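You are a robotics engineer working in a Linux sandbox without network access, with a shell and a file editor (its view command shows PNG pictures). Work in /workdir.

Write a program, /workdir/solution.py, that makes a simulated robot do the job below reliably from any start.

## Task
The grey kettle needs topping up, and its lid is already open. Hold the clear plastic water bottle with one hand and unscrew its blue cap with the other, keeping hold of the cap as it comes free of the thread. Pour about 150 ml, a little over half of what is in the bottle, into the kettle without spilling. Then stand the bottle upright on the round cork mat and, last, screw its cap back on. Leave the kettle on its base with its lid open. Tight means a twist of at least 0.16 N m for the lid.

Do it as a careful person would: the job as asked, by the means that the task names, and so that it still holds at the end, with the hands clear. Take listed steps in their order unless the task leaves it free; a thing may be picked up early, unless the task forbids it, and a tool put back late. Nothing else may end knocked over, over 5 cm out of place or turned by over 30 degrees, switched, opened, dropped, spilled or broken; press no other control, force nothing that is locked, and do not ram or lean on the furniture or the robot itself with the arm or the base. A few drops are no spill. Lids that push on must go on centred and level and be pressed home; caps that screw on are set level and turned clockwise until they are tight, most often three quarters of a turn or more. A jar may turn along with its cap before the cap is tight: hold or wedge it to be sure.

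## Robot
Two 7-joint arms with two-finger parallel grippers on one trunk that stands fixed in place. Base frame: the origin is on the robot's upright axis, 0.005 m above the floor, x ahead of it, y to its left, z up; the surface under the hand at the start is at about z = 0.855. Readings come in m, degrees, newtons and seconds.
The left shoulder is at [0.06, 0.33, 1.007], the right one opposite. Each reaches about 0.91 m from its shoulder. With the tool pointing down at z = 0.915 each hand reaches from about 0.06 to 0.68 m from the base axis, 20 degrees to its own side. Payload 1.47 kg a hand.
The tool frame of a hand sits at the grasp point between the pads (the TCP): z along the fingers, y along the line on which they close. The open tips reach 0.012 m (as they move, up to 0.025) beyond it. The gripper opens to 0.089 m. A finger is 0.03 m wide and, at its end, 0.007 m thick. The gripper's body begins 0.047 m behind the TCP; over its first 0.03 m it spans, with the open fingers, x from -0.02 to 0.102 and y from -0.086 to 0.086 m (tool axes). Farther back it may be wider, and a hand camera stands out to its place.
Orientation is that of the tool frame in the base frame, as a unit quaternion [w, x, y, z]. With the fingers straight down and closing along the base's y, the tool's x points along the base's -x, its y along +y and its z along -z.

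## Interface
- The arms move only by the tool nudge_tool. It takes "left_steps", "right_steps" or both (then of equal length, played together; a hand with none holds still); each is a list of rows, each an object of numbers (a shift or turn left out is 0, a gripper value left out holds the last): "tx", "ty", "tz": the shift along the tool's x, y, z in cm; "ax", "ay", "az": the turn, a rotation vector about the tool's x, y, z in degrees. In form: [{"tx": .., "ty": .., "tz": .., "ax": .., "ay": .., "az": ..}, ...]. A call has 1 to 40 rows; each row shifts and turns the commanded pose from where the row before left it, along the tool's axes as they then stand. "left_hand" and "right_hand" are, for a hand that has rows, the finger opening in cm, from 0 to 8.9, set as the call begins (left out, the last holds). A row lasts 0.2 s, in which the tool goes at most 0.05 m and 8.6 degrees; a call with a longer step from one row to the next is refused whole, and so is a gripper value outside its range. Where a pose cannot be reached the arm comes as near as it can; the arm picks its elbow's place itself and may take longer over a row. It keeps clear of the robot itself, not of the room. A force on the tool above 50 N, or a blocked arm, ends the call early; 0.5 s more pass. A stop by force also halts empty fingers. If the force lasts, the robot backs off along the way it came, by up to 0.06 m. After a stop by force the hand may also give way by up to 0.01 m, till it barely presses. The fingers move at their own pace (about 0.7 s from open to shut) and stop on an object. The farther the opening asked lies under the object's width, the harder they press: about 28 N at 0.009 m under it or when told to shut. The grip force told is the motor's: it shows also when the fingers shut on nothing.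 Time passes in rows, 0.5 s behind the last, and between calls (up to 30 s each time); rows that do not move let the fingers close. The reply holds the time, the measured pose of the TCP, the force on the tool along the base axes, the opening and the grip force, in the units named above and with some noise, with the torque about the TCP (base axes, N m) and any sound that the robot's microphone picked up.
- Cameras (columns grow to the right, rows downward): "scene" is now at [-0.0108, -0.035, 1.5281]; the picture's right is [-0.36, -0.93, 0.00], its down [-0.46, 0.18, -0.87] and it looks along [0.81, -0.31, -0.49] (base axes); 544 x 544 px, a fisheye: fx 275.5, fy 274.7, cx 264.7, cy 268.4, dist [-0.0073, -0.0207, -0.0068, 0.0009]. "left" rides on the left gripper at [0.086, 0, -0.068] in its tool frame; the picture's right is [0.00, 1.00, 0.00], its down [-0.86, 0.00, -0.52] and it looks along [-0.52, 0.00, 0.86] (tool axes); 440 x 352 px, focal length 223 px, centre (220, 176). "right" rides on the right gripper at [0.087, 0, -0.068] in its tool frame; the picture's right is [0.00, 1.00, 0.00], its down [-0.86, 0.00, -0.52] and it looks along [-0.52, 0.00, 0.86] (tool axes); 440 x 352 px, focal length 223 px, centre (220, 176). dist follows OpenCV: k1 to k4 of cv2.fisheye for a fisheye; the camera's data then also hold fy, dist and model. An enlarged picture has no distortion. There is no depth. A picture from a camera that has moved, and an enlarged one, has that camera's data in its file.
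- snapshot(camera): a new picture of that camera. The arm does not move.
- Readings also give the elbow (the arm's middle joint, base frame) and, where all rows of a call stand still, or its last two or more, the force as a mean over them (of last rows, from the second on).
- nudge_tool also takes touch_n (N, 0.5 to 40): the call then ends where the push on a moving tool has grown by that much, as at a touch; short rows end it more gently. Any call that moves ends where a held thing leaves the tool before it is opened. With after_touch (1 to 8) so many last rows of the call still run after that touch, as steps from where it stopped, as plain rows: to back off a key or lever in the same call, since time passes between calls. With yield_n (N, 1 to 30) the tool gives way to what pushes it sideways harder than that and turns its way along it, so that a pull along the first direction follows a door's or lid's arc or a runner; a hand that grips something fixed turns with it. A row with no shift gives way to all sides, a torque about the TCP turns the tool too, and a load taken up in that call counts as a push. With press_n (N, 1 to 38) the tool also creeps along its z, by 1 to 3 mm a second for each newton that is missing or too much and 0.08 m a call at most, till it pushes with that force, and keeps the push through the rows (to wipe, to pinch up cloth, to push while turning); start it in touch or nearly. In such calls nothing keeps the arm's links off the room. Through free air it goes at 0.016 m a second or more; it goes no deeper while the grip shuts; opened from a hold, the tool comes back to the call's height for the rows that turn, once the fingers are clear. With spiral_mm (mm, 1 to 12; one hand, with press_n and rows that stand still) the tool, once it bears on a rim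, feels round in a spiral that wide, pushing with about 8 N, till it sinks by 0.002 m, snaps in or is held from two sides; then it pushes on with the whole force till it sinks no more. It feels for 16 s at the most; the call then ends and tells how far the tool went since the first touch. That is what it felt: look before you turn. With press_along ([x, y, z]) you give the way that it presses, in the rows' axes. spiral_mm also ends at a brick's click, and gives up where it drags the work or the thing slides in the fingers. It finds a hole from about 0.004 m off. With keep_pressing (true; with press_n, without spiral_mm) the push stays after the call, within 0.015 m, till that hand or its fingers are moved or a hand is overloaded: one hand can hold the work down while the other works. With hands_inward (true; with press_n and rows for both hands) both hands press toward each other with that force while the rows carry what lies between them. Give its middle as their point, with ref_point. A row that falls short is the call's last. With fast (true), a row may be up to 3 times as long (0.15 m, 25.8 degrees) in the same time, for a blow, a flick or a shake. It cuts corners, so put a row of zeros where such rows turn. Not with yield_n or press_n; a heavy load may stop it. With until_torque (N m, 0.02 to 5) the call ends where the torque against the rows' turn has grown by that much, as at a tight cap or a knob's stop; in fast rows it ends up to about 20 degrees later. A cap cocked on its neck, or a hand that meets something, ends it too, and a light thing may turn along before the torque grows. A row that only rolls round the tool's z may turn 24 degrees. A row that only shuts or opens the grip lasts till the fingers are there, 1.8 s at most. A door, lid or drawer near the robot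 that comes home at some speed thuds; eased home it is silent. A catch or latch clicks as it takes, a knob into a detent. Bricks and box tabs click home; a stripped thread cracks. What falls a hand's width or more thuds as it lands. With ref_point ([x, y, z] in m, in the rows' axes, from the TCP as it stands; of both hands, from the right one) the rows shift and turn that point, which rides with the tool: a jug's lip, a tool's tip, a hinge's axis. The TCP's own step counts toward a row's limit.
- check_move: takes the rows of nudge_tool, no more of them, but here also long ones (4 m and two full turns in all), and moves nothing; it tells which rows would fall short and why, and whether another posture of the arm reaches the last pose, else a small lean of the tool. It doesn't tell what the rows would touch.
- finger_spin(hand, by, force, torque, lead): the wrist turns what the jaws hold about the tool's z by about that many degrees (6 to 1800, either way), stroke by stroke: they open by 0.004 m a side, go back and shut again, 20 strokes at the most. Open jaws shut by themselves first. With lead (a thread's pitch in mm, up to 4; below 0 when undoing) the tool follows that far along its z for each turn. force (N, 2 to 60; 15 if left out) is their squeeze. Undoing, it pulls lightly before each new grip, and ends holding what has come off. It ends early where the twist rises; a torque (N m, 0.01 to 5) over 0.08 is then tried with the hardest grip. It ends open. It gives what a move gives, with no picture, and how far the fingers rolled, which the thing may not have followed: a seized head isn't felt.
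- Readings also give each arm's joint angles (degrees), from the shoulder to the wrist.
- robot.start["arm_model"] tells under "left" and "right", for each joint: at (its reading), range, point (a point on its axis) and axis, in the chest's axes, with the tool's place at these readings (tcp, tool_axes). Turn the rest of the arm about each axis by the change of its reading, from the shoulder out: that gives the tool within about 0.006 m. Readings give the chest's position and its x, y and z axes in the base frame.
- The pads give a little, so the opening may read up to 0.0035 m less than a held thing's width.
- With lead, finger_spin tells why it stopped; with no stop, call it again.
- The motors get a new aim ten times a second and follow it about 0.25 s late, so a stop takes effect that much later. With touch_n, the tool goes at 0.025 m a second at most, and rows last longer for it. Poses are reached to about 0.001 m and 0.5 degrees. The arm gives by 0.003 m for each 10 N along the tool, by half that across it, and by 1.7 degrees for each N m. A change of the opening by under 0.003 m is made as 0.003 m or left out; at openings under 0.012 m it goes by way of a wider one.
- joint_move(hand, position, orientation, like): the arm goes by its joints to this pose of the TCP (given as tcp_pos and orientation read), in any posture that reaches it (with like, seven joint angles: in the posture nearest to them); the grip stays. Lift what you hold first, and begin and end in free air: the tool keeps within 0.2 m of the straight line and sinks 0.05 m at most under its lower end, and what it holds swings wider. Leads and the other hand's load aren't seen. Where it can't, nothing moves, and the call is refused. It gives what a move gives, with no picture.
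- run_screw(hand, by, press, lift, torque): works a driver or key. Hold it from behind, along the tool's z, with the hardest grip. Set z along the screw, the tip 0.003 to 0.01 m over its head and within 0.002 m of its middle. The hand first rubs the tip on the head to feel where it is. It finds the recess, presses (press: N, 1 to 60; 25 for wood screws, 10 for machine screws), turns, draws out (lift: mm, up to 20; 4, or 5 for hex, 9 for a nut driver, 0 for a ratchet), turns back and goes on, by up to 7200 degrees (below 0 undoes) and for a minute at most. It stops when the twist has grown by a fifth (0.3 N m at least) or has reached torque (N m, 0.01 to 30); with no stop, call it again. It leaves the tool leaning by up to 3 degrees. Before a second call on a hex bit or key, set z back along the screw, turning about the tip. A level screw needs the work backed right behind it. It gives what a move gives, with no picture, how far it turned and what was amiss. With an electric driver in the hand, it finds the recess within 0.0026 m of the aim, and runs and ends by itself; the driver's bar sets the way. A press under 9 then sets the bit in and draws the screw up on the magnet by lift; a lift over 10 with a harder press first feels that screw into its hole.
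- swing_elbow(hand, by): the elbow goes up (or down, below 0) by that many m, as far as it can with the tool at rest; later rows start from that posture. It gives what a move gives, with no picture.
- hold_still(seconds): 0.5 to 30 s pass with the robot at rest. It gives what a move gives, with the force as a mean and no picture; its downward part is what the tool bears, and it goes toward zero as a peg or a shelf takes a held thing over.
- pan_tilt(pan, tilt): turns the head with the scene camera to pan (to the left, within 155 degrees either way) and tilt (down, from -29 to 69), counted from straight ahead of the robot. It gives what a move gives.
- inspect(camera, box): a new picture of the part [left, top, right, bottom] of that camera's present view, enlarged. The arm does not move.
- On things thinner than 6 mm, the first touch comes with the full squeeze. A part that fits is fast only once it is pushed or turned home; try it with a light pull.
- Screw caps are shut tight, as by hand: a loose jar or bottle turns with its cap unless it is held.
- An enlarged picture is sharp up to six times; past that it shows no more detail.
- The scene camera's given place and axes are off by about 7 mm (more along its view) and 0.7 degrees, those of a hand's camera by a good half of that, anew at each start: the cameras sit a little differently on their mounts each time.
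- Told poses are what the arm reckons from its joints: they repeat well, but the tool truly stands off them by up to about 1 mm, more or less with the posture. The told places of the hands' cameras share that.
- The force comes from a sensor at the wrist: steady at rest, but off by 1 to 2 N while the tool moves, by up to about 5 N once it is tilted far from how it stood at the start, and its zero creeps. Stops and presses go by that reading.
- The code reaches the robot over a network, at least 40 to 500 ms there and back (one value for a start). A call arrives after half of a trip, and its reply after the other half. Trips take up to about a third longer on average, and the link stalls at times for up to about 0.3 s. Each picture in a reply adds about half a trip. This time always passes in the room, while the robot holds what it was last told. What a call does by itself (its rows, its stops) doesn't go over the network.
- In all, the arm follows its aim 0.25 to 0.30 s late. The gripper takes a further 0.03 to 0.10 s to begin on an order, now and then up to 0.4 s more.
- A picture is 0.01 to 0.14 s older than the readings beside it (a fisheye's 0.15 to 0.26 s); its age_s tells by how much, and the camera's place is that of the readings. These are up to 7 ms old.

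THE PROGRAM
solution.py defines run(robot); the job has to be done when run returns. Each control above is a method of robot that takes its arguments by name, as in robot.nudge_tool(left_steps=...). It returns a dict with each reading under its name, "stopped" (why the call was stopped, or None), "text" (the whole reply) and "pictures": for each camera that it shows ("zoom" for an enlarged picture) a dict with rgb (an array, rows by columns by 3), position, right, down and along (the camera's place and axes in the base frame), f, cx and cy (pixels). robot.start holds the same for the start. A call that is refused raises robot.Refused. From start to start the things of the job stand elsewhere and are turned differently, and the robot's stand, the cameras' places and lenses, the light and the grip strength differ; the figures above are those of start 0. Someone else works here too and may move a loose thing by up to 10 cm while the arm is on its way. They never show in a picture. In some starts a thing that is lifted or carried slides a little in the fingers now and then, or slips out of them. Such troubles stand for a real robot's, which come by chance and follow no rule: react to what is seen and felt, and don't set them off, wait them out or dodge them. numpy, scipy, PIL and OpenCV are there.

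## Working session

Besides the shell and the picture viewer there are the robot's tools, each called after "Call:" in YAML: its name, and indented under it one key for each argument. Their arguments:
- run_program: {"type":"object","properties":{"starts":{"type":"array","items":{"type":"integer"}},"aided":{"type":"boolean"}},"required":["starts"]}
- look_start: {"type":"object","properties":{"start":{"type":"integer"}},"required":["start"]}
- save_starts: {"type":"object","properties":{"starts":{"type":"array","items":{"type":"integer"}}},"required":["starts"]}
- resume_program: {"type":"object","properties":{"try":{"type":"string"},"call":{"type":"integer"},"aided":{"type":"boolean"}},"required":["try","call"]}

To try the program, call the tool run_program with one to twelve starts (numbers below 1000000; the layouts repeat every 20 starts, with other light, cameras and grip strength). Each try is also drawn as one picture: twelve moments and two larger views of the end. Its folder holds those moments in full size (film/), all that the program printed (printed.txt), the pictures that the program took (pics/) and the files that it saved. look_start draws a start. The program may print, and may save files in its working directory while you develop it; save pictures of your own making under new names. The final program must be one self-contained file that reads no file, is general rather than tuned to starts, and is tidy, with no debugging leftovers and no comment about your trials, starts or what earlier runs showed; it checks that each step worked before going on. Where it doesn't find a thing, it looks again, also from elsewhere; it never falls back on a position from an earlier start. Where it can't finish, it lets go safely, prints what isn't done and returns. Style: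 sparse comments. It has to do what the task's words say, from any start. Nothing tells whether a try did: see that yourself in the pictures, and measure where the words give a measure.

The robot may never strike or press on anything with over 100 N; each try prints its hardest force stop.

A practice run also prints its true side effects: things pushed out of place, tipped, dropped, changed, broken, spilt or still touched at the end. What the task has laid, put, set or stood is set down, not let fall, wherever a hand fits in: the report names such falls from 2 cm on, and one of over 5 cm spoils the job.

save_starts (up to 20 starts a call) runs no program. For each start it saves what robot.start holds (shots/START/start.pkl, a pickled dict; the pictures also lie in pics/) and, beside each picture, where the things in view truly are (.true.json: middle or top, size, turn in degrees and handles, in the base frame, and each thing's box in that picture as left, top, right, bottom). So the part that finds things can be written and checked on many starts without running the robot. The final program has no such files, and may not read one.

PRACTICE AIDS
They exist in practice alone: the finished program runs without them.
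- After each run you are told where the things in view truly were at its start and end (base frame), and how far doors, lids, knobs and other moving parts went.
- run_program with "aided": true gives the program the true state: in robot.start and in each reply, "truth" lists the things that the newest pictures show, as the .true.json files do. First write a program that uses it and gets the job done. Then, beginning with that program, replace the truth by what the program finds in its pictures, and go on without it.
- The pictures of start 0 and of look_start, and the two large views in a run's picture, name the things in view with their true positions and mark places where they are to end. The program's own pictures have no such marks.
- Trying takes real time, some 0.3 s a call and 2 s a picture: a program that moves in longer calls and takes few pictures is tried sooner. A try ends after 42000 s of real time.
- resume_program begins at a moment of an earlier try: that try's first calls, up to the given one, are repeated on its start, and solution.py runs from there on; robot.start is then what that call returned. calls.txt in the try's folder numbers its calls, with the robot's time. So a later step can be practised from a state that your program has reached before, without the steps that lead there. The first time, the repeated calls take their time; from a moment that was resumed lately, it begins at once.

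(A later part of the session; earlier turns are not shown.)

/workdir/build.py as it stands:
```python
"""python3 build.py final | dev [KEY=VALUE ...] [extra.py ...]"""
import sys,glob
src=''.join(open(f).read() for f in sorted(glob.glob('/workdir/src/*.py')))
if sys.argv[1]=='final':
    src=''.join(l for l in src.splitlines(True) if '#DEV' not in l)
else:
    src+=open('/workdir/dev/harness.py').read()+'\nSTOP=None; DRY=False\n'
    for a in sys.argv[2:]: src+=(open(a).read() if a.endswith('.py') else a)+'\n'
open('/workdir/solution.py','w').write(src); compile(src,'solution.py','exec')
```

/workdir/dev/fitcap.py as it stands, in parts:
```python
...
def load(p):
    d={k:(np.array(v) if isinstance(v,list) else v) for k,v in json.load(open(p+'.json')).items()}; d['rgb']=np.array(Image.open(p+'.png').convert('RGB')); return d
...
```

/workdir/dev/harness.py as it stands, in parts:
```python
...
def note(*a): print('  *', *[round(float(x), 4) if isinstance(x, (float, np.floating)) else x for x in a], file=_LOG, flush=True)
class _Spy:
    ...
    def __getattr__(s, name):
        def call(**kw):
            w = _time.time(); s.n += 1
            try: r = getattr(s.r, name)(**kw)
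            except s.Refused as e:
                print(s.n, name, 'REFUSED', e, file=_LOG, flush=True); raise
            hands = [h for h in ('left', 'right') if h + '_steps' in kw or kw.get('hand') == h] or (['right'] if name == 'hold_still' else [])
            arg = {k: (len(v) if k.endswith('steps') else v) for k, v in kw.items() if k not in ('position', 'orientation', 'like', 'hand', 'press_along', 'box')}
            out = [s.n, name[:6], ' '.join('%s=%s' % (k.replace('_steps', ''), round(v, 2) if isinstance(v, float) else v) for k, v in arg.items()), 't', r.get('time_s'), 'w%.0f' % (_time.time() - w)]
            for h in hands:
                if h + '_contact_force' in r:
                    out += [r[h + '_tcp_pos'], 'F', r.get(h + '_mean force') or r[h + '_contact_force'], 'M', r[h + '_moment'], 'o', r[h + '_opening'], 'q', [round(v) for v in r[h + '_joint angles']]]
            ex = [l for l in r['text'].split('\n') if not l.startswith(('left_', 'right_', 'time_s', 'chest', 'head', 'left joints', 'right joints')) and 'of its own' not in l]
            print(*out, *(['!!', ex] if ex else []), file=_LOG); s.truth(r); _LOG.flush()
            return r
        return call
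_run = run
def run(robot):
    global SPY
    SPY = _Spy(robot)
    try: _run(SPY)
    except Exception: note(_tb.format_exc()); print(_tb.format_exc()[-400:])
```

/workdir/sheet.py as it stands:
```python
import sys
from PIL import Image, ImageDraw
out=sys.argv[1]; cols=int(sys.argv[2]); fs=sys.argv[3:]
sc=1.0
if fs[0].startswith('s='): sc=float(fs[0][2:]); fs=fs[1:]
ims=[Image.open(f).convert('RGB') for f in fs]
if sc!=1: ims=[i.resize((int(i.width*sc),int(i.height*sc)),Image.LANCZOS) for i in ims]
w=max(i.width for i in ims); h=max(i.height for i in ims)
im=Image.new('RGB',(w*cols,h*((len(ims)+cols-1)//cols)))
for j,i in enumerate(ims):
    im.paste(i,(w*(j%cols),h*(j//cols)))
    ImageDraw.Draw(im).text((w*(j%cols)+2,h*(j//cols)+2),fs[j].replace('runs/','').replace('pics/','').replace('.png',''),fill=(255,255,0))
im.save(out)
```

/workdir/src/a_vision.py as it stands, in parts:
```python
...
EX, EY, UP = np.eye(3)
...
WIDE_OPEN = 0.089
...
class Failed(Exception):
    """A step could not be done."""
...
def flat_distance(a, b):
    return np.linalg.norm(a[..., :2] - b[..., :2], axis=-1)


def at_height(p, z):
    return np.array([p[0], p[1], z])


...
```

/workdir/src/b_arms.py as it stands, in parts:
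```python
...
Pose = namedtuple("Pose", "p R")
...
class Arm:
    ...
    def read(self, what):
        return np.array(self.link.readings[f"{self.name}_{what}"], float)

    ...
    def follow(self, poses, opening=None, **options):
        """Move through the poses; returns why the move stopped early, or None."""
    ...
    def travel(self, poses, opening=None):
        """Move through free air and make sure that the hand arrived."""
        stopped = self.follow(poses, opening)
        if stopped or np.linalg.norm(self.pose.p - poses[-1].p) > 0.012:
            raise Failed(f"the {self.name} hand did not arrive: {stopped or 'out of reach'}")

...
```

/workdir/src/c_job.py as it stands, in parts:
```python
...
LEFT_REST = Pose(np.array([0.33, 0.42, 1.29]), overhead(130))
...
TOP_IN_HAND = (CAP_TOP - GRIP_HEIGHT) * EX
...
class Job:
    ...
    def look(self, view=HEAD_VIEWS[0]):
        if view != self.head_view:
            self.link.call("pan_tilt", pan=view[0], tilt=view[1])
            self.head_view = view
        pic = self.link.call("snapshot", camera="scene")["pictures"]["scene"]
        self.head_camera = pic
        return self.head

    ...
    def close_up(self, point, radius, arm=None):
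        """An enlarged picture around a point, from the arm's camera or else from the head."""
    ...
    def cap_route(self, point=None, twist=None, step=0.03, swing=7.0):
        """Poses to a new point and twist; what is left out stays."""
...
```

View /workdir/pics/a.png

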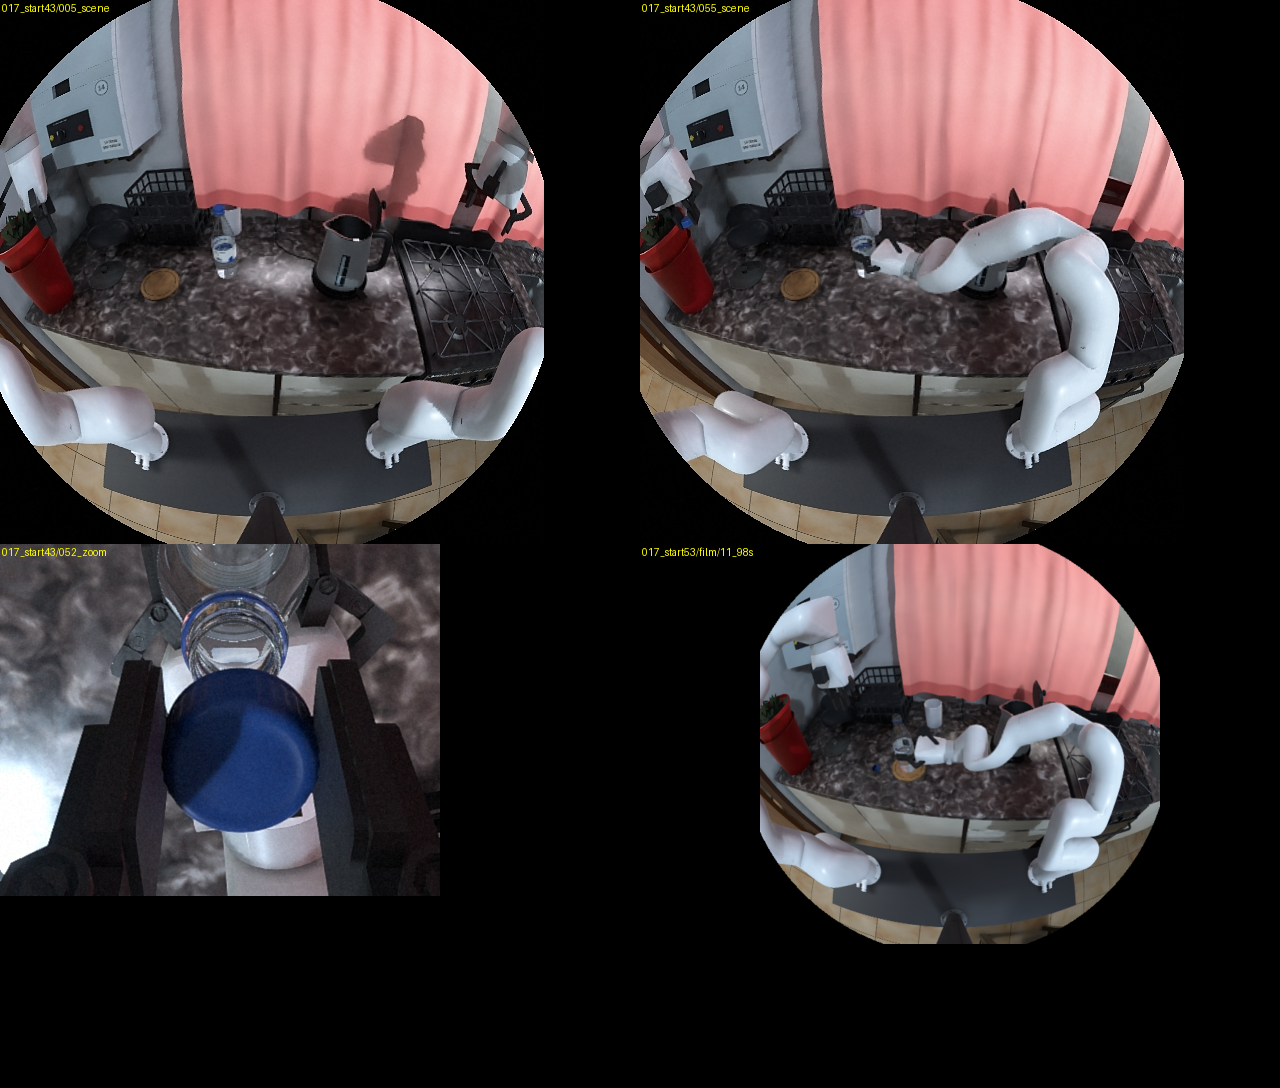

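```bash
cd /workdir && for s in 4 7; do echo == $s; sed -n '/pour the water/,/stand the bottle/p' runs/016_start$s/log.txt | cut -c1-170 | grep -v -E 'inspec|  T |snapsh'; done; grep -n "def dose" -A22 runs/016_start4/solution.py
```

```text
== 4
  * ===== pour the water
  * fit_top [ 0.4171 -0.032   1.1242] [0.79 0.15 0.12]
  * ring from head [ 0.4196 -0.0322  1.1219] [ 0.4241 -0.0311  1.1219]
  * find_kettle [ 0.6575 -0.1419  1.0794] 2.5681
  * find_kettle [ 0.6553 -0.1407  1.0794] 2.8506
  * kettle [ 0.6553 -0.1407  1.0794] in hand [0.155  0.0006 0.0013]
103 nudge_ right=3 t 131.1 w4 [0.4228, -0.0325, 0.9928] F [0.2, 0.0, -4.0] M [0.01, -0.03, 0.03] o 0.0651 q [-4, -3, 15, 149, 108, 79, -148]
  * plan pour 60 0.6843
104 nudge_ right=5 t 132.8 w5 [0.5028, -0.0536, 0.9919] F [-0.2, 0.3, -4.0] M [0.0, -0.02, -0.06] o 0.0651 q [-2, -1, 17, 147, 129, 67, -154]
105 nudge_ right=12 t 136.0 w10 [0.5182, -0.0626, 1.0908] F [-0.2, -0.2, -3.7] M [-0.05, -0.08, -0.01] o 0.0651 q [0, -13, 14, 142, 123, 59, -67]
107 nudge_ right=6 t 138.0 w29 [0.5116, -0.0583, 1.1138] F [0.1, 0.0, -4.0] M [0.01, -0.03, 0.0] o 0.0651 q [2, -16, 13, 142, 122, 57, -48]
108 hold_s seconds=0.5 t 139.2 w49 [0.5116, -0.0583, 1.1138] F [0.09, -0.02, -3.98] M [0.0, -0.02, 0.0] o 0.0651 q [2, -16, 13, 142, 122, 57, -48]
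  * W 86 139.2 405.7085
109 nudge_ right=3 t 140.4 w73 [0.5111, -0.0584, 1.1377] F [-0.2, 0.0, -3.5] M [0.0, 0.04, -0.03] o 0.0651 q [3, -18, 12, 140, 120, 55, -35]
110 hold_s seconds=0.5 t 141.5 w69 [0.5115, -0.0585, 1.138] F [-0.02, 0.09, -3.42] M [0.02, 0.01, -0.05] o 0.0651 q [3, -18, 12, 140, 120, 55, -35]
  * W 95 141.5 348.6239
111 hold_s seconds=0.5 t 142.6 w60 [0.5115, -0.0585, 1.1379] F [-0.01, 0.07, -3.09] M [0.04, 0.01, -0.01] o 0.0651 q [3, -18, 12, 140, 120, 55, -35]
  * W 95 142.6 314.9847
112 hold_s seconds=0.5 t 143.7 w56 [0.5115, -0.0585, 1.1379] F [-0.01, 0.08, -2.85] M [0.02, 0.01, -0.03] o 0.0651 q [3, -18, 12, 140, 120, 55, -35]
  * W 95 143.7 290.5199
113 hold_s seconds=0.5 t 144.8 w51 [0.5115, -0.0585, 1.138] F [0.0, 0.09, -2.7] M [0.01, 0.02, 0.0] o 0.0651 q [3, -18, 12, 140, 120, 55, -35]
  * W 95 144.8 275.2294
114 hold_s seconds=0.5 t 145.9 w48 [0.5115, -0.0585, 1.138] F [0.0, 0.1, -2.6] M [0.02, 0.02, -0.02] o 0.0651 q [3, -18, 12, 140, 120, 55, -35]
  * W 95 145.9 265.0357
115 hold_s seconds=0.5 t 147.0 w46 [0.5115, -0.0585, 1.138] F [0.0, 0.09, -2.53] M [0.01, 0.02, -0.01] o 0.0651 q [3, -18, 12, 140, 120, 55, -35]
  * W 95 147.0 257.9001
116 hold_s seconds=0.5 t 148.2 w40 [0.5115, -0.0585, 1.138] F [0.0, 0.11, -2.44] M [0.03, 0.01, -0.02] o 0.0651 q [3, -18, 12, 140, 120, 55, -35]
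  * W 95 148.2 248.7258
117 hold_s seconds=0.5 t 149.2 w33 [0.5115, -0.0585, 1.138] F [-0.01, 0.11, -2.41] M [0.02, 0.01, 0.0] o 0.0651 q [3, -18, 12, 140, 120, 55, -35]
  * W 95 149.2 245.6677
118 hold_s seconds=0.5 t 150.3 w36 [0.5115, -0.0585, 1.138] F [-0.01, 0.13, -2.38] M [0.01, 0.02, -0.03] o 0.0651 q [3, -18, 12, 140, 120, 55, -35]
  * W 95 150.3 242.6096
119 hold_s seconds=0.5 t 151.4 w39 [0.5115, -0.0585, 1.138] F [-0.03, 0.14, -2.34] M [0.01, 0.01, -0.03] o 0.0651 q [3, -18, 12, 140, 120, 55, -35]
  * W 95 151.4 238.5321
121 nudge_ right=16 t 155.5 w136 [0.5028, -0.0541, 0.9925] F [-0.2, 0.0, -2.6] M [-0.01, -0.01, -0.03] o 0.0651 q [-1, -2, 16, 147, 130, 67, -154]
122 hold_s seconds=0.5 t 156.6 w15 [0.5029, -0.0539, 0.9926] F [-0.18, 0.01, -2.23] M [-0.04, 0.0, -0.03] o 0.0651 q [-1, -2, 16, 147, 130, 67, -154]
  * W 0 156.6 227.3191
  * ===== stand the bottle on the mat
== 7
  * ===== pour the water
  * fit_top [0.3478 0.0155 1.1119] [0.81 0.81 0.24]
  * ring from head [0.342  0.0153 1.1185] [0.3428 0.0158 1.1185]
  * find_kettle [ 0.5736 -0.2243  1.076 ] 3.0493
  * find_kettle [ 0.5703 -0.2265  1.076 ] 2.9431
  * kettle [ 0.5703 -0.2265  1.076 ] in hand [0.1543 0.0011 0.0016]
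103 nudge_ right=3 t 155.0 w5 [0.342, 0.0146, 0.9899] F [-1.6, -1.7, -4.5] M [0.03, -0.03, -0.26] o 0.0667 q [-8, -12, 32, 158, 116, 81, -149]
  * plan pour 66 0.6745
104 nudge_ right=10 t 158.1 w8 [0.4089, -0.1568, 0.9902] F [-1.8, -1.1, -4.2] M [0.01, -0.02, -0.22] o 0.0664 q [-23, -17, 13, 164, 103, 86, -148]
105 nudge_ right=12 t 161.3 w10 [0.4264, -0.1645, 1.0882] F [-1.9, -1.1, -3.9] M [-0.07, -0.14, -0.21] o 0.0667 q [-21, -31, 10, 158, 101, 84, -58]
107 nudge_ right=6 t 164.0 w34 [0.4188, -0.1609, 1.1116] F [-1.7, -1.3, -4.5] M [-0.01, -0.12, -0.2] o 0.0667 q [-20, -36, 9, 158, 100, 83, -37]
108 hold_s seconds=0.5 t 165.3 w71 [0.419, -0.1608, 1.1115] F [-1.84, -1.16, -4.35] M [-0.01, -0.13, -0.24] o 0.0667 q [-20, -36, 9, 158, 100, 83, -38]
  * W 86 165.3 443.4251
109 nudge_ right=3 t 166.8 w74 [0.4191, -0.1613, 1.1355] F [-1.6, -1.3, -4.3] M [0.04, -0.07, -0.18] o 0.0661 q [-20, -38, 9, 157, 100, 83, -24]
110 hold_s seconds=0.5 t 168.1 w76 [0.4191, -0.1612, 1.1353] F [-1.64, -1.33, -3.84] M [0.02, -0.08, -0.17] o 0.0661 q [-20, -38, 9, 157, 100, 83, -24]
  * W 95 168.1 391.4373
111 hold_s seconds=0.5 t 169.5 w70 [0.4191, -0.1612, 1.1353] F [-1.64, -1.35, -3.47] M [0.02, -0.07, -0.16] o 0.0661 q [-20, -38, 9, 157, 100, 83, -24]
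  * W 95 169.5 353.7207
112 hold_s seconds=0.5 t 170.8 w67 [0.4191, -0.1612, 1.1354] F [-1.62, -1.35, -3.26] M [0.01, -0.06, -0.18] o 0.0661 q [-20, -38, 9, 157, 100, 83, -24]
  * W 95 170.8 332.314
113 hold_s seconds=0.5 t 172.2 w63 [0.4191, -0.1612, 1.1354] F [-1.59, -1.3, -3.16] M [0.04, -0.07, -0.17] o 0.0661 q [-20, -38, 9, 157, 100, 83, -24]
  * W 95 172.2 322.1203
114 hold_s seconds=0.5 t 173.5 w49 [0.4191, -0.1612, 1.1354] F [-1.59, -1.3, -3.08] M [0.02, -0.06, -0.17] o 0.0661 q [-20, -38, 9, 157, 100, 83, -24]
  * W 95 173.5 313.9653
115 hold_s seconds=0.5 t 174.9 w55 [0.4191, -0.1612, 1.1354] F [-1.58, -1.27, -3.0] M [0.04, -0.07, -0.18] o 0.0661 q [-20, -38, 9, 157, 100, 83, -24]
  * W 95 174.9 305.8104
116 hold_s seconds=0.5 t 176.2 w56 [0.4191, -0.1612, 1.1354] F [-1.6, -1.26, -2.95] M [0.01, -0.06, -0.21] o 0.0661 q [-20, -38, 9, 157, 100, 83, -24]
  * W 95 176.2 300.7136
117 hold_s seconds=0.5 t 177.5 w57 [0.4191, -0.1612, 1.1354] F [-1.59, -1.25, -2.93] M [0.03, -0.07, -0.19] o 0.0661 q [-20, -38, 9, 157, 100, 83, -24]
  * W 95 177.5 298.6748
118 hold_s seconds=0.5 t 178.9 w52 [0.4191, -0.1612, 1.1354] F [-1.59, -1.23, -2.93] M [0.03, -0.07, -0.19] o 0.0661 q [-20, -38, 9, 157, 100, 83, -24]
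  * W 95 178.9 298.6748
119 hold_s seconds=0.5 t 180.2 w47 [0.4191, -0.1612, 1.1354] F [-1.62, -1.21, -2.88] M [0.03, -0.06, -0.18] o 0.0661 q [-20, -38, 9, 157, 100, 83, -24]
  * W 95 180.2 293.578
121 nudge_ right=16 t 184.9 w116 [0.4092, -0.1568, 0.9904] F [-1.6, -1.2, -2.8] M [0.02, -0.03, -0.18] o 0.0655 q [-22, -17, 12, 164, 104, 86, -148]
122 hold_s seconds=0.5 t 186.2 w17 [0.4091, -0.1567, 0.9905] F [-1.56, -1.15, -2.81] M [0.04, -0.04, -0.18] o 0.0655 q [-22, -17, 12, 164, 104, 86, -147]
  * W 0 186.2 286.4424
  * ===== stand the bottle on the mat
749:    def dose(self, yaw):
750-        right = self.right
751-        if DRY: return  #DEV
752-        right.travel(self.tilting(yaw, 0, 70))
753-        self.close_up(self.kettle + 0.05 * UP, 0.1)  #DEV
754-        right.travel(self.tilting(yaw, 70, 86, 3.0))
755-        note("W", 86, *self.weigh())
756-        right.travel(self.tilting(yaw, 86, 95, 3.1))
757-        t0, w0 = self.weigh()
758-        note("W", 95, t0, w0)
759-        for _ in range(9):
760-            t, w = self.weigh()
761-            note("W", 95, t, w)
762-            if w0 - w > 125:
763-                break
764-        self.close_up(self.kettle + 0.05 * UP, 0.1)  #DEV
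765-        right.travel(self.tilting(yaw, 95, 0))
766-        note("W", 0, *self.weigh())
767-
768-    def stand_on_mat(self):
769-        right = self.right
770-        self.find_mat()
771-        inward = heading(bearing(right.shoulder - self.mat))
```

```bash
cd /workdir && for d in runs/017_start*; do echo -n "$d: "; grep -E 'T kettle base' $d/log.txt | head -1 | tr -d '\n'; grep -E 'find_kettle' $d/log.txt | sed 's/.*find_kettle//; s/  */ /g' | tr '\n' ';'; echo; echo -n "     mat: "; grep -E 'T cork' $d/log.txt | sed 's/.*trivet//' | tr -d '\n'; grep -E 'find_mat' $d/log.txt | sed 's/.*find_mat//; s/  */ /g' | tr '\n' ';'; echo; done
```

```text
runs/017_start0:       T kettle base [0.567, -0.278, 0.867] -93.0 0 [ 0.5632 -0.2654 1.071 ] 3.0987; [ 0.5598 -0.2687 1.071 ] 3.1925; [ 0.5763 -0.2802 1.0647] 2.0965; [ 0.5746 -0.2813 1.0647] 2.1253; [ 0.5781 -0.2809 1.0647] 2.1803;
     mat:  [0.407, 0.201, 0.861] -28.0 0 [0.407, 0.202, 0.861] -28.0 0 [0.396 0.2003 0.872 ] 0.8304; [0.4067 0.1944 0.8657] 0.8209; [0.4067 0.1944 0.8657] 0.82; [0.4042 0.1944 0.8657] 0.4747; [0.4053 0.1944 0.8657] 0.5323; [0.4042 0.1944 0.8657] 0.5303;
runs/017_start42:       T kettle base [0.572, -0.22, 0.873] -92.0 0 [ 0.5763 -0.2186 1.071 ] 3.2064; [ 0.5746 -0.2208 1.071 ] 3.1441; [ 0.5745 -0.2186 1.0721] 2.1166; [ 0.5738 -0.2205 1.0721] 1.8581; [ 0.5745 -0.2189 1.0721] 1.7822;
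     mat:  [0.332, 0.112, 0.868] -60.0 0 [0.3387 0.1126 0.872 ] 0.8661; [0.3376 0.1126 0.8731] 0.8654; [0.3376 0.1129 0.8731] 0.7741; [0.3342 0.1126 0.8731] 0.5112;
runs/017_start43:       T kettle base [0.564, -0.238, 0.868] -96.0 0 [ 0.5781 -0.2383 1.071 ] 3.5017; [ 0.5774 -0.2413 1.071 ] 3.4772; [ 0.5539 -0.1112 1.0674] 1.823; [ 0.5549 -0.1127 1.0674] 1.6109; [ 0.5492 -0.0392 1.0674] 1.9615; [ 0.5484 -0.0392 1.0674] 1.7876;
     mat:  [0.541, 0.344, 0.863] 161.0 0 [0.5469 0.3383 0.872 ] 0.7208;
runs/017_start45:       T kettle base [0.612, -0.134, 0.866] -85.0 0 [ 0.6033 -0.1383 1.071 ] 3.2583; [ 0.6034 -0.1407 1.071 ] 3.1894; [ 0.6164 -0.1374 1.0647] 2.83; [ 0.6157 -0.1375 1.0647] 2.7285; [ 0.6153 -0.1404 1.0647] 2.0894;
     mat:  [0.548, 0.232, 0.861] 83.0 0 [0.549, 0.232, 0.861] 83.0 0 [0.549, 0.233, 0.861] 83.0 0 [0.541 0.2226 0.872 ] 0.7281; [0.5514 0.2308 0.8657] 0.7181; [0.5492 0.2308 0.8657] 0.5026; [0.5481 0.2308 0.8657] 0.4896;
runs/017_start46:       T kettle base [0.658, -0.149, 0.867] -90.0 0 [ 0.6753 -0.1466 1.071 ] 2.8243; [ 0.6729 -0.1533 1.071 ] 2.7823; [ 0.665 -0.1514 1.0657] 2.6263; [ 0.6636 -0.156 1.0657] 2.3947; [ 0.6646 -0.1544 1.0657] 1.6996;
     mat:  [0.395, 0.088, 0.862] 30.0 0 [0.409 0.0858 0.872 ] 0.838; [0.3949 0.0858 0.8667] 0.8339; [0.3926 0.0869 0.8667] 0.5818; [0.3915 0.0869 0.8667] 0.5291;
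runs/017_start48:       T kettle base [0.678, -0.184, 0.869] -88.0 0 [ 0.7063 -0.1954 1.071 ] 2.9677; [ 0.7048 -0.1995 1.071 ] 2.9685; [ 0.6914 -0.1943 1.0681] 2.9469; [ 0.6903 -0.1964 1.0681] 2.8762; [ 0.6919 -0.1985 1.0681] 1.9775;
     mat:  [0.525, 0.438, 0.863] 106.0 0 [0.5388 0.4353 0.872 ] 0.6607; [0.5213 0.4401 0.8691] 0.6451; [0.5213 0.4401 0.8691] 0.6497; [0.5224 0.4413 0.8691] 0.6478; [0.5176 0.4398 0.8691] 0.466;
runs/017_start52:       T kettle base [0.617, -0.163, 0.874] -91.0 0 [ 0.6108 -0.1645 1.071 ] 3.24; [ 0.6089 -0.1668 1.071 ] 3.1136; [ 0.6137 -0.1681 1.073 ] 2.1075; [ 0.6127 -0.1703 1.073 ] 1.9974; [ 0.6128 -0.1703 1.073 ] 1.9996;
     mat:  [0.411, 0.346, 0.869] 73.0 0 [0.403 0.3569 0.872 ] 0.6998; [0.4101 0.3535 0.874 ] 0.7154; [0.409 0.3524 0.874 ] 0.7096; [0.4056 0.3513 0.874 ] 0.5298;
runs/017_start53:       T kettle base [0.579, -0.241, 0.877] -94.0 0 [ 0.5894 -0.2514 1.071 ] 2.9834; [ 0.5894 -0.2515 1.071 ] 2.884; [ 0.581 -0.2487 1.0764] 3.0925; [ 0.5818 -0.2488 1.0764] 2.9205; [ 0.5812 -0.2516 1.0764] 1.784;
     mat:  [0.465, 0.181, 0.872] 178.0 0 [0.4756 0.1806 0.872 ] 0.3434; [0.4651 0.1806 0.8774] 0.807; [0.4651 0.1806 0.8774] 0.8083; [0.464 0.1806 0.8774] 0.5561;
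runs/017_start54:       T kettle base [0.591, -0.222, 0.877] -96.0 0 [ 0.5959 -0.2195 1.071 ] 2.5379; [ 0.5977 -0.2218 1.071 ] 2.6055; [ 0.5932 -0.2207 1.0749] 2.0135; [ 0.5939 -0.2223 1.0749] 2.1479; [ 0.5914 -0.2248 1.0749] 2.1297;
     mat:  [0.604, 0.197, 0.871] 15.0 0 [0.604, 0.197, 0.871] 14.0 0 [0.6053 0.1992 0.872 ] 0.653; [0.6053 0.1944 0.8759] 0.6669; [0.6053 0.1933 0.8759] 0.6691; [0.6005 0.1955 0.8759] 0.5234;
runs/017_start56:       T kettle base [0.595, -0.175, 0.879] -87.0 0 [ 0.6194 -0.1758 1.071 ] 3.3053; [ 0.6204 -0.1775 1.071 ] 2.9611; [ 0.6054 -0.1776 1.0778] 3.1656; [ 0.6074 -0.1793 1.0778] 3.066; [ 0.605 -0.1774 1.0778] 1.9143;
     mat:  [0.473, 0.243, 0.874] 161.0 0 [0.4908 0.2565 0.872 ] 0.6257; [0.4804 0.2483 0.8788] 0.6593; [0.4804 0.2483 0.8788] 0.6569; [0.4756 0.2483 0.8788] 0.5474;
runs/017_start58:       T kettle base [0.547, -0.275, 0.88] -96.0 0 [ 0.5584 -0.2766 1.071 ] 3.3047; [ 0.5587 -0.2787 1.071 ] 2.9123; [ 0.5492 -0.2775 1.0786] 2.7487; [ 0.5493 -0.2771 1.0786] 2.6713; [ 0.55 -0.2777 1.0786] 2.1256;
     mat:  [0.545, 0.145, 0.874] 105.0 0 [0.545, 0.145, 0.874] 104.0 0 [0.545, 0.145, 0.874] 105.0 0 [0.5574 0.1501 0.872 ] 0.7524; [0.5503 0.143 0.8796] 0.7583; [0.5503 0.143 0.8796] 0.7577; [0.5481 0.143 0.8796] 0.516;
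runs/017_start7:       T kettle base [0.577, -0.231, 0.877] -91.0 0 [ 0.5772 -0.2261 1.071 ] 3.322; [ 0.5776 -0.2245 1.071 ] 3.4581; [ 0.5706 -0.2234 1.076 ] 2.9214; [ 0.5691 -0.2273 1.076 ] 2.9481; [ 0.5697 -0.2257 1.076 ] 2.1266;
     mat:  [0.418, 0.292, 0.872] -60.0 0 [0.418, 0.293, 0.872] -60.0 0 [0.4217 0.2926 0.872 ] 0.7552; [0.4183 0.2903 0.877 ] 0.7746; [0.4183 0.2903 0.877 ] 0.7786; [0.416 0.2903 0.877 ] 0.5422;
```

```bash
cd /workdir && fs=""; for s in 0 42 46 53 58 48; do d=runs/017_start$s; n=$(grep -B3 'find_kettle' $d/log.txt | grep inspec | tail -1 | cut -d' ' -f1); ls $d/pics/*zoom.png | awk -F/ '{print $NF}' | tr '\n' ' '; echo " n=$n"; done; sed -n 1,60p runs/017_start46/calls.txt | cut -c1-100 | tail -22
```

```text
006_zoom.png 009_zoom.png 011_zoom.png 014_zoom.png 016_zoom.png 018_zoom.png 021_zoom.png 026_zoom.png 028_zoom.png 052_zoom.png 056_zoom.png 058_zoom.png 060_zoom.png 061_zoom.png 064_zoom.png 066_zoom.png 069_zoom.png 072_zoom.png 074_zoom.png 077_zoom.png 083_zoom.png 086_zoom.png 089_zoom.png 091_zoom.png 097_zoom.png 100_zoom.png  n=51
006_zoom.png 009_zoom.png 012_zoom.png 014_zoom.png 017_zoom.png 019_zoom.png 022_zoom.png 027_zoom.png 029_zoom.png 045_zoom.png 049_zoom.png 051_zoom.png 054_zoom.png 056_zoom.png 057_zoom.png 060_zoom.png 062_zoom.png 065_zoom.png 068_zoom.png 071_zoom.png 074_zoom.png 081_zoom.png 083_zoom.png  n=46
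006_zoom.png 009_zoom.png 012_zoom.png 014_zoom.png 016_zoom.png 019_zoom.png 021_zoom.png 026_zoom.png 028_zoom.png 044_zoom.png 048_zoom.png 050_zoom.png 053_zoom.png 055_zoom.png 056_zoom.png 059_zoom.png 061_zoom.png 064_zoom.png 067_zoom.png 070_zoom.png 072_zoom.png 079_zoom.png 081_zoom.png  n=46
006_zoom.png 009_zoom.png 012_zoom.png 014_zoom.png 016_zoom.png 019_zoom.png 021_zoom.png 026_zoom.png 028_zoom.png 044_zoom.png 048_zoom.png 050_zoom.png 053_zoom.png 055_zoom.png 056_zoom.png 059_zoom.png 061_zoom.png 064_zoom.png 067_zoom.png 070_zoom.png 072_zoom.png  n=46
006_zoom.png 009_zoom.png 011_zoom.png 014_zoom.png 016_zoom.png 018_zoom.png 021_zoom.png 026_zoom.png 028_zoom.png 043_zoom.png 047_zoom.png 049_zoom.png 051_zoom.png 052_zoom.png 055_zoom.png 058_zoom.png 061_zoom.png 064_zoom.png 067_zoom.png 070_zoom.png 077_zoom.png 079_zoom.png  n=44
006_zoom.png 009_zoom.png 011_zoom.png 014_zoom.png 016_zoom.png 019_zoom.png 021_zoom.png 026_zoom.png 028_zoom.png 042_zoom.png 046_zoom.png 048_zoom.png 051_zoom.png 053_zoom.png 054_zoom.png 057_zoom.png 060_zoom.png 065_zoom.png 067_zoom.png 070_zoom.png 076_zoom.png 079_zoom.png 082_zoom.png 084_zoom.png 090_zoom.png 093_zoom.png  n=45
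39 66.1 s inspect
40 68.0 s nudge_tool
41 68.3 s inspect
42 71.7 s nudge_tool
43 71.9 s inspect
44 74.7 s nudge_tool
45 74.9 s inspect
46 75.3 s inspect
47 78.7 s nudge_tool
48 78.9 s inspect
49 82.3 s nudge_tool
50 82.5 s inspect
51 82.9 s snapshot
52 86.0 s nudge_tool
53 86.2 s inspect
54 86.7 s snapshot
55 88.1 s nudge_tool
56 88.3 s inspect
57 88.8 s snapshot
58 91.8 s nudge_tool
59 92.2 s inspect
60 93.5 s nudge_tool
```

```bash
cd /workdir && r=runs/017_start; python3 sheet.py pics/a.png 4 s=0.6 ${r}0/pics/061_zoom.png ${r}42/pics/057_zoom.png ${r}46/pics/056_zoom.png ${r}53/pics/056_zoom.png ${r}58/pics/052_zoom.png ${r}48/pics/054_zoom.png ${r}48/pics/057_zoom.png ${r}0/pics/064_zoom.png
```

```text
(no output)
```

View /workdir/pics/a.png

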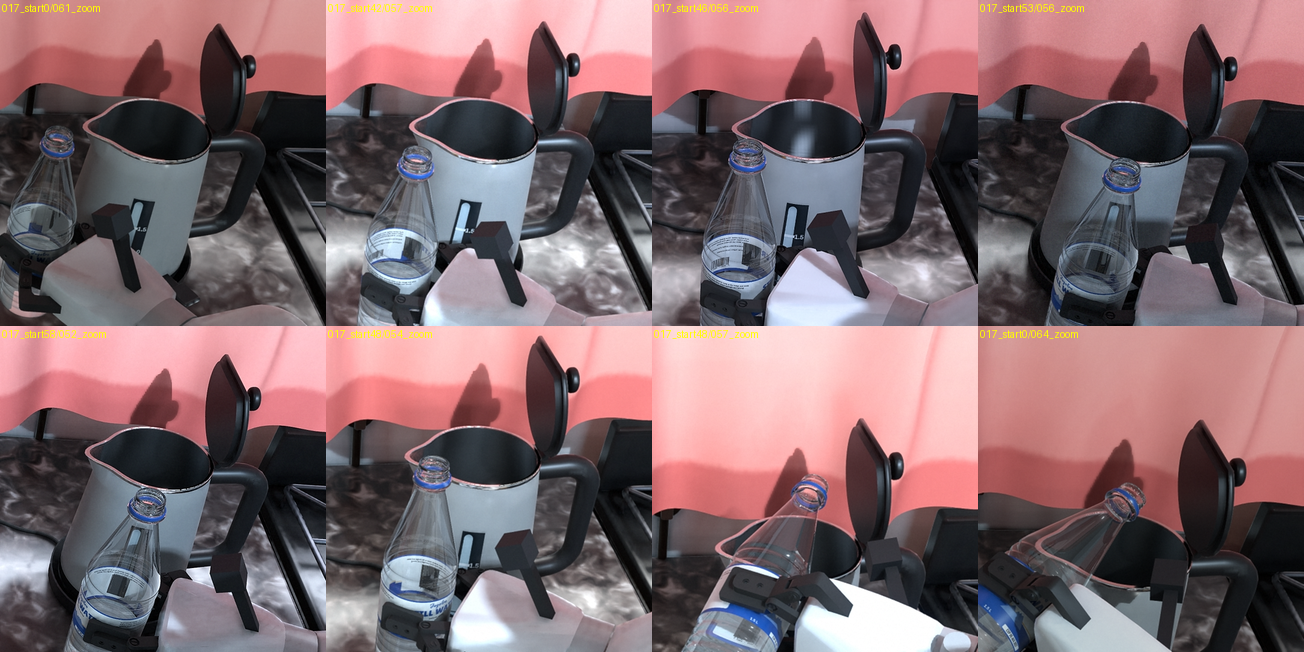

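```bash
cd /workdir && python3 - <<'E'
s=open('dev/harness.py').read()
s=s.replace("""            w = _time.time(); s.n += 1
""","""            _save_state(s.n); w = _time.time(); s.n += 1
            if HOOK: kw = HOOK(s, name, kw) or kw
""")
s=s.replace("""out += [r[h + '_tcp_pos'], 'F', r.get(h + '_mean force') or r[h + '_contact_force'],""","""out += [r[h + '_tcp_pos'], 'F', r.get(h + '_mean force') or r[h + '_contact_force'], *([r[h + '_contact_force'][2]] if name == 'hold_still' else []),""")
s=s.replace("""_run = run
def run(robot):
    global SPY
    SPY = _Spy(robot)
    try: _run(SPY)
    except Exception: note(_tb.format_exc()); print(_tb.format_exc()[-400:])
""","""import pickle as _pk, base64 as _b64, zlib as _z
HOOK = None; JOB = None; STATE = None; _STATES = {}
def _plain(v):
    if isinstance(v, Pose): return ('Pose', v.p, v.R)
    if isinstance(v, dict): return {k: (('rgb', x.shape) if k == 'rgb' else _plain(x)) for k, x in v.items() if k != 'truth'}
    return v
def _rich(v):
    if isinstance(v, tuple) and len(v) and isinstance(v[0], str): return Pose(*v[1:]) if v[0] == 'Pose' else np.zeros(v[1], np.uint8)
    if isinstance(v, dict): return {k: _rich(x) for k, x in v.items()}
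    return v
def _save_state(n):
    if JOB is None: return
    _STATES[n] = _pk.dumps(_plain(dict(job={k: v for k, v in vars(JOB).items() if k not in ('link', 'left', 'right') and not callable(v)}, readings=JOB.link.readings,
                     **{h: {k: v for k, v in vars(getattr(JOB, h)).items() if k != 'link'} for h in ('left', 'right')})), 2)
_init = Job.__init__
def _job_init(self, robot):
    global JOB
    _init(self, robot); JOB = self
Job.__init__ = _job_init
_run = run
def run(robot):
    global SPY
    SPY = _Spy(robot)
    try:
        if STATE:
            SPY.n = STATE[0]; st = _rich(_pk.loads(_z.decompress(_b64.b64decode(STATE[1]))))
            pics = {h: st[h]['first_picture'] for h in ('left', 'right')}
            SPY.start = {**st['readings'], **robot.start, 'pictures': pics}
            job = Job(SPY); vars(job).update(st['job']); vars(job.left).update(st['left']); vars(job.right).update(st['right'])
            if np.allclose(job.top_in_hand, TOP_IN_HAND): job.top_in_hand = TOP_IN_HAND
            resumed(job)
        else: _run(SPY)
    except Exception: note(_tb.format_exc()); print(_tb.format_exc()[-400:])
    _pk.dump(_STATES, open('states.pkl', 'wb'))
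""")
open('dev/harness.py','w').write(s)
b=open('build.py').read()
b=b.replace("""    for a in sys.argv[2:]: src+=(open(a).read() if a.endswith('.py') else a)+'\\n'""","""    for a in sys.argv[2:]:
        if a.startswith('RESUME='):   # RESUME=018_start53:40 ; needs resumed(job)
            import pickle,zlib,base64
            d,n=a[7:].split(':'); st=pickle.load(open(f'/workdir/runs/{d}/states.pkl','rb'))[int(n)]
            a='STATE=(%s,%r)'%(n,base64.b64encode(zlib.compress(st)))
        src+=(open(a).read() if a.endswith('.py') else a)+'\\n'""")
open('build.py','w').write(b)
E
cat > dev/drop1.py <<'E'
# emulate a dropped cap and photograph it
def _pour(self):
    left=self.left
    import pickle
    spot=at_height(np.array([0.40,0.22,0]),self.top[2]+0.04)
    cands=[np.array([x,y,spot[2]]) for x in (0.38,0.44,0.5) for y in np.arange(0.1,0.46,0.05)]
    spot=max(cands,key=lambda p:min(flat_distance(p,self.top)-0.08+0.5*min(0,p[1]-self.top[1]),flat_distance(p,self.mat)))
    poses=self.cap_route(spot,0.0,step=0.012)
    left.travel(poses[:-3]); left.follow(poses[-3:],0.05)
    left.travel(self.cap_route(LEFT_REST.p,0.0))
    pic=self.look(); r=self.link.call('snapshot',camera='left')
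    pickle.dump((pic,r['pictures']['left']),open('far.pkl','wb'))
    c=np.array(SPY.th['lid'][0]); note('cap truth',SPY.th['lid'])
    self.lean=0.0
    left.travel(self.cap_route(at_height(c,self.top[2]+0.04),0.0),WIDE_OPEN)
    ps=[self.close_up(c,0.04,left),self.close_up(c,0.04)]
    if flat_distance(c,self.top)>0.16:
        left.travel(self.cap_route(c+0.06*UP,0.0)); ps.append(self.close_up(c,0.04,left))
        left.travel(self.cap_route(twist=90.0,swing=20)); ps.append(self.close_up(c,0.04,left))
    pickle.dump((ps,SPY.th['lid']),open('near.pkl','wb'))
    raise Failed('dev')
Job.pour=_pour
E
python3 build.py dev DRY=True dev/drop1.py
```

```text
(no output)
```

Call:
run_program:
  starts: [7,46,53,58]
  aided: true

```text
start 7: the program ran to its end; ended at 67 s after 36 calls; force stops 0; side effects: big water bottle is still touched; picture: runs/018_start7/film.png
truly, at the start (base frame, m): large water bottle middle [0.342, 0.015, 0.991], turned 92.0 degrees; kettle middle [0.577, -0.262, 0.979], turned -91.0 degrees; cork trivet middle [0.418, 0.292, 0.872], turned -60.0 degrees; lid middle [0.342, 0.015, 1.113], turned 92.0 degrees; kettle lid middle [0.577, -0.284, 1.138], turned to 82.0 degrees (shut 0.0, open 82.0)
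truly, at the end (base frame, m): large water bottle middle [0.343, 0.015, 0.991], turned 91.0 degrees; kettle middle [0.577, -0.262, 0.979], turned -91.0 degrees; cork trivet middle [0.418, 0.292, 0.872], turned -60.0 degrees; kettle switch middle [0.48, -0.284, 0.904], turned to 0.0 degrees (shut 0.0, open 14.0); kettle base middle [0.577, -0.231, 0.877], turned -91.0 degrees; kitchen top drawer middle [0.463, -0.255, 0.725], slid to 0.0 (shut 0.0, open 0.384); water heater igniter button middle [0.666, 0.582, 1.386], slid to -0.0 (shut 0.0, open 0.002); plastic beaker middle [0.738, 0.118, 0.926], turned -91.0 degrees; kettle lid middle [0.577, -0.284, 1.138], turned to 82.0 degrees (shut 0.0, open 82.0); kettle base cord middle [0.744, -0.059, 0.871]
truly, parts that move: kettle lid turns from 0 (shut) to 82 (open) degrees: 82 at the start, 82 to 82 on the way, 82 at the end; water heater igniter button slides from 0 (shut) to 2 (open) mm: -0 at the start, -0 to -0 on the way, -0 at the end; water heater knob turns from 0 (shut) to 170 (open) degrees: 0 at the start, 0 to 0 on the way, 0 at the end; kettle switch turns from 0 (shut) to 14 (open) degrees: 0 at the start, 0 to 0 on the way, 0 at the end; kitchen top drawer slides from 0 (shut) to 384 (open) mm: 0 at the start, 0 to 0 on the way, 0 at the end
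Stopped: the left hand did not arrive: stopped in row 21 (left hand): the held thing left the tool; the commanded pose is now the measured one. Not done: unscrew the cap, pour the water, stand the bottle on the mat, screw the cap back on.

start 46: the program ran to its end; ended at 75 s after 45 calls; force stops 0; side effects: big water bottle is still touched; picture: runs/018_start46/film.png
truly, at the start (base frame, m): large water bottle middle [0.576, 0.298, 0.981], turned 15.0 degrees; kettle middle [0.659, -0.18, 0.97], turned -90.0 degrees; cork trivet middle [0.395, 0.088, 0.862], turned 30.0 degrees; lid middle [0.576, 0.298, 1.103], turned 15.0 degrees; kettle lid middle [0.659, -0.202, 1.128], turned to 82.0 degrees (shut 0.0, open 82.0)
truly, at the end (base frame, m): 
truly, parts that move: kettle lid turns from 0 (shut) to 82 (open) degrees: 82 at the start, 82 to 82 on the way, 82 at the end; water heater gas cock turns from 0 (shut) to 90 (open) degrees: -0 at the start, -0 to -0 on the way, -0 at the end; water heater igniter button slides from 0 (shut) to 2 (open) mm: -0 at the start, -0 to -0 on the way, -0 at the end
Stopped: dev. Not done: pour the water, stand the bottle on the mat, screw the cap back on.

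start 53: the program ran to its end; ended at 77 s after 48 calls; force stops 0; side effects: big water bottle is still touched; picture: runs/018_start53/film.png
truly, at the start (base frame, m): large water bottle middle [0.319, 0.139, 0.991], turned -131.0 degrees; kettle middle [0.577, -0.272, 0.98], turned -94.0 degrees; cork trivet middle [0.465, 0.181, 0.872], turned 178.0 degrees; lid middle [0.319, 0.139, 1.113], turned -131.0 degrees; kettle lid middle [0.576, -0.294, 1.138], turned to 82.0 degrees (shut 0.0, open 82.0)
truly, at the end (base frame, m): large water bottle middle [0.319, 0.138, 0.991], turned -131.0 degrees; kettle middle [0.577, -0.272, 0.98], turned -94.0 degrees; cork trivet middle [0.465, 0.181, 0.872], turned 178.0 degrees; lid middle [0.483, 0.394, 0.872], turned -53.0 degrees; pot lid middle [0.581, 0.578, 0.884], turned -94.0 degrees; seedling crate middle [0.835, 0.363, 0.924], turned -94.0 degrees; seedling crate middle [0.835, 0.363, 1.041], turned -94.0 degrees; plastic beaker middle [0.737, 0.1, 0.926], turned -94.0 degrees; bucket middle [0.466, 0.787, 0.987], turned -94.0 degrees; flower pot middle [0.466, 0.787, 1.032], turned -94.0 degrees; stuffed black bag middle [0.813, 0.657, 0.918]; water heater gas cock middle [0.829, 0.493, 1.211], turned to -0.0 degrees (shut 0.0, open 90.0)
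truly, parts that move: kettle lid turns from 0 (shut) to 82 (open) degrees: 82 at the start, 82 to 82 on the way, 82 at the end; kettle switch turns from 0 (shut) to 14 (open) degrees: 0 at the start, 0 to 0 on the way, 0 at the end; water heater igniter button slides from 0 (shut) to 2 (open) mm: -0 at the start, -0 to -0 on the way, -0 at the end; water heater gas cock turns from 0 (shut) to 90 (open) degrees: -0 at the start, -0 to -0 on the way, -0 at the end; water heater knob turns from 0 (shut) to 170 (open) degrees: 0 at the start, 0 to 0 on the way, 0 at the end; water heater pilot gas button slides from 0 (shut) to 2 (open) mm: -0 at the start, -0 to -0 on the way, -0 at the end
Stopped: dev. Not done: pour the water, stand the bottle on the mat, screw the cap back on.

start 58: the program ran to its end; ended at 73 s after 48 calls; force stops 0; side effects: big water bottle/cap on the floor; big water bottle is still touched; big water bottle/cap was dropped, not set down; picture: runs/018_start58/film.png
truly, at the start (base frame, m): large water bottle middle [0.34, -0.112, 0.993], turned -145.0 degrees; kettle middle [0.544, -0.306, 0.982], turned -96.0 degrees; cork trivet middle [0.545, 0.145, 0.874], turned 105.0 degrees; lid middle [0.34, -0.112, 1.115], turned -145.0 degrees; kettle lid middle [0.542, -0.328, 1.141], turned to 82.0 degrees (shut 0.0, open 82.0); left curtain middle [0.683, -0.252, 1.487], its own corners [[0.709, 0.182, 1.041], [0.626, -0.686, 1.036], [0.644, -0.691, 1.939], [0.725, 0.169, 1.939]], 5% lying open; kettle switch middle [0.445, -0.32, 0.906], turned to 0.0 degrees (shut 0.0, open 14.0)
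truly, at the end (base frame, m): large water bottle middle [0.34, -0.112, 0.993], turned -145.0 degrees; kettle middle [0.544, -0.306, 0.982], turned -96.0 degrees; cork trivet middle [0.545, 0.145, 0.874], turned 105.0 degrees; kettle switch middle [0.445, -0.32, 0.906], turned to 0.0 degrees (shut 0.0, open 14.0); kettle base middle [0.547, -0.275, 0.88], turned -96.0 degrees; kitchen top drawer middle [0.431, -0.289, 0.727], slid to 0.0 (shut 0.0, open 0.384); kettle lid middle [0.542, -0.328, 1.141], turned to 82.0 degrees (shut 0.0, open 82.0); water heater igniter button middle [0.7, 0.528, 1.388], slid to -0.0 (shut 0.0, open 0.002); flower pot middle [0.46, 0.756, 1.034], turned -96.0 degrees; kettle base cord middle [0.727, -0.117, 0.874]; water heater knob middle [0.703, 0.623, 1.388], turned to 0.0 degrees (shut 0.0, open 170.0); plastic beaker middle [0.719, 0.062, 0.928], turned -96.0 degrees; bucket middle [0.46, 0.756, 0.99], turned -96.0 degrees; water heater pilot gas button middle [0.716, 0.682, 1.388], slid to -0.0 (shut 0.0, open 0.002); kitchen third drawer middle [0.428, -0.289, 0.568], slid to 0.0 (shut 0.0, open 0.384); pot lid middle [0.569, 0.544, 0.886], turned -96.0 degrees
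truly, parts that move: kettle lid turns from 0 (shut) to 82 (open) degrees: 82 at the start, 82 to 82 on the way, 82 at the end; kettle switch turns from 0 (shut) to 14 (open) degrees: 0 at the start, 0 to 0 on the way, 0 at the end; water heater igniter button slides from 0 (shut) to 2 (open) mm: -0 at the start, -0 to -0 on the way, -0 at the end; water heater knob turns from 0 (shut) to 170 (open) degrees: 0 at the start, 0 to 0 on the way, 0 at the end; kitchen top drawer slides from 0 (shut) to 384 (open) mm: 0 at the start, 0 to 0 on the way, 0 at the end; kitchen third drawer slides from 0 (shut) to 384 (open) mm: 0 at the start, 0 to 0 on the way, 0 at the end; water heater gas cock turns from 0 (shut) to 90 (open) degrees: -0 at the start, -0 to -0 on the way, -0 at the end; water heater pilot gas button slides from 0 (shut) to 2 (open) mm: -0 at the start, -0 to -0 on the way, -0 at the end
Stopped: dev. Not done: pour the water, stand the bottle on the mat, screw the cap back on.
```

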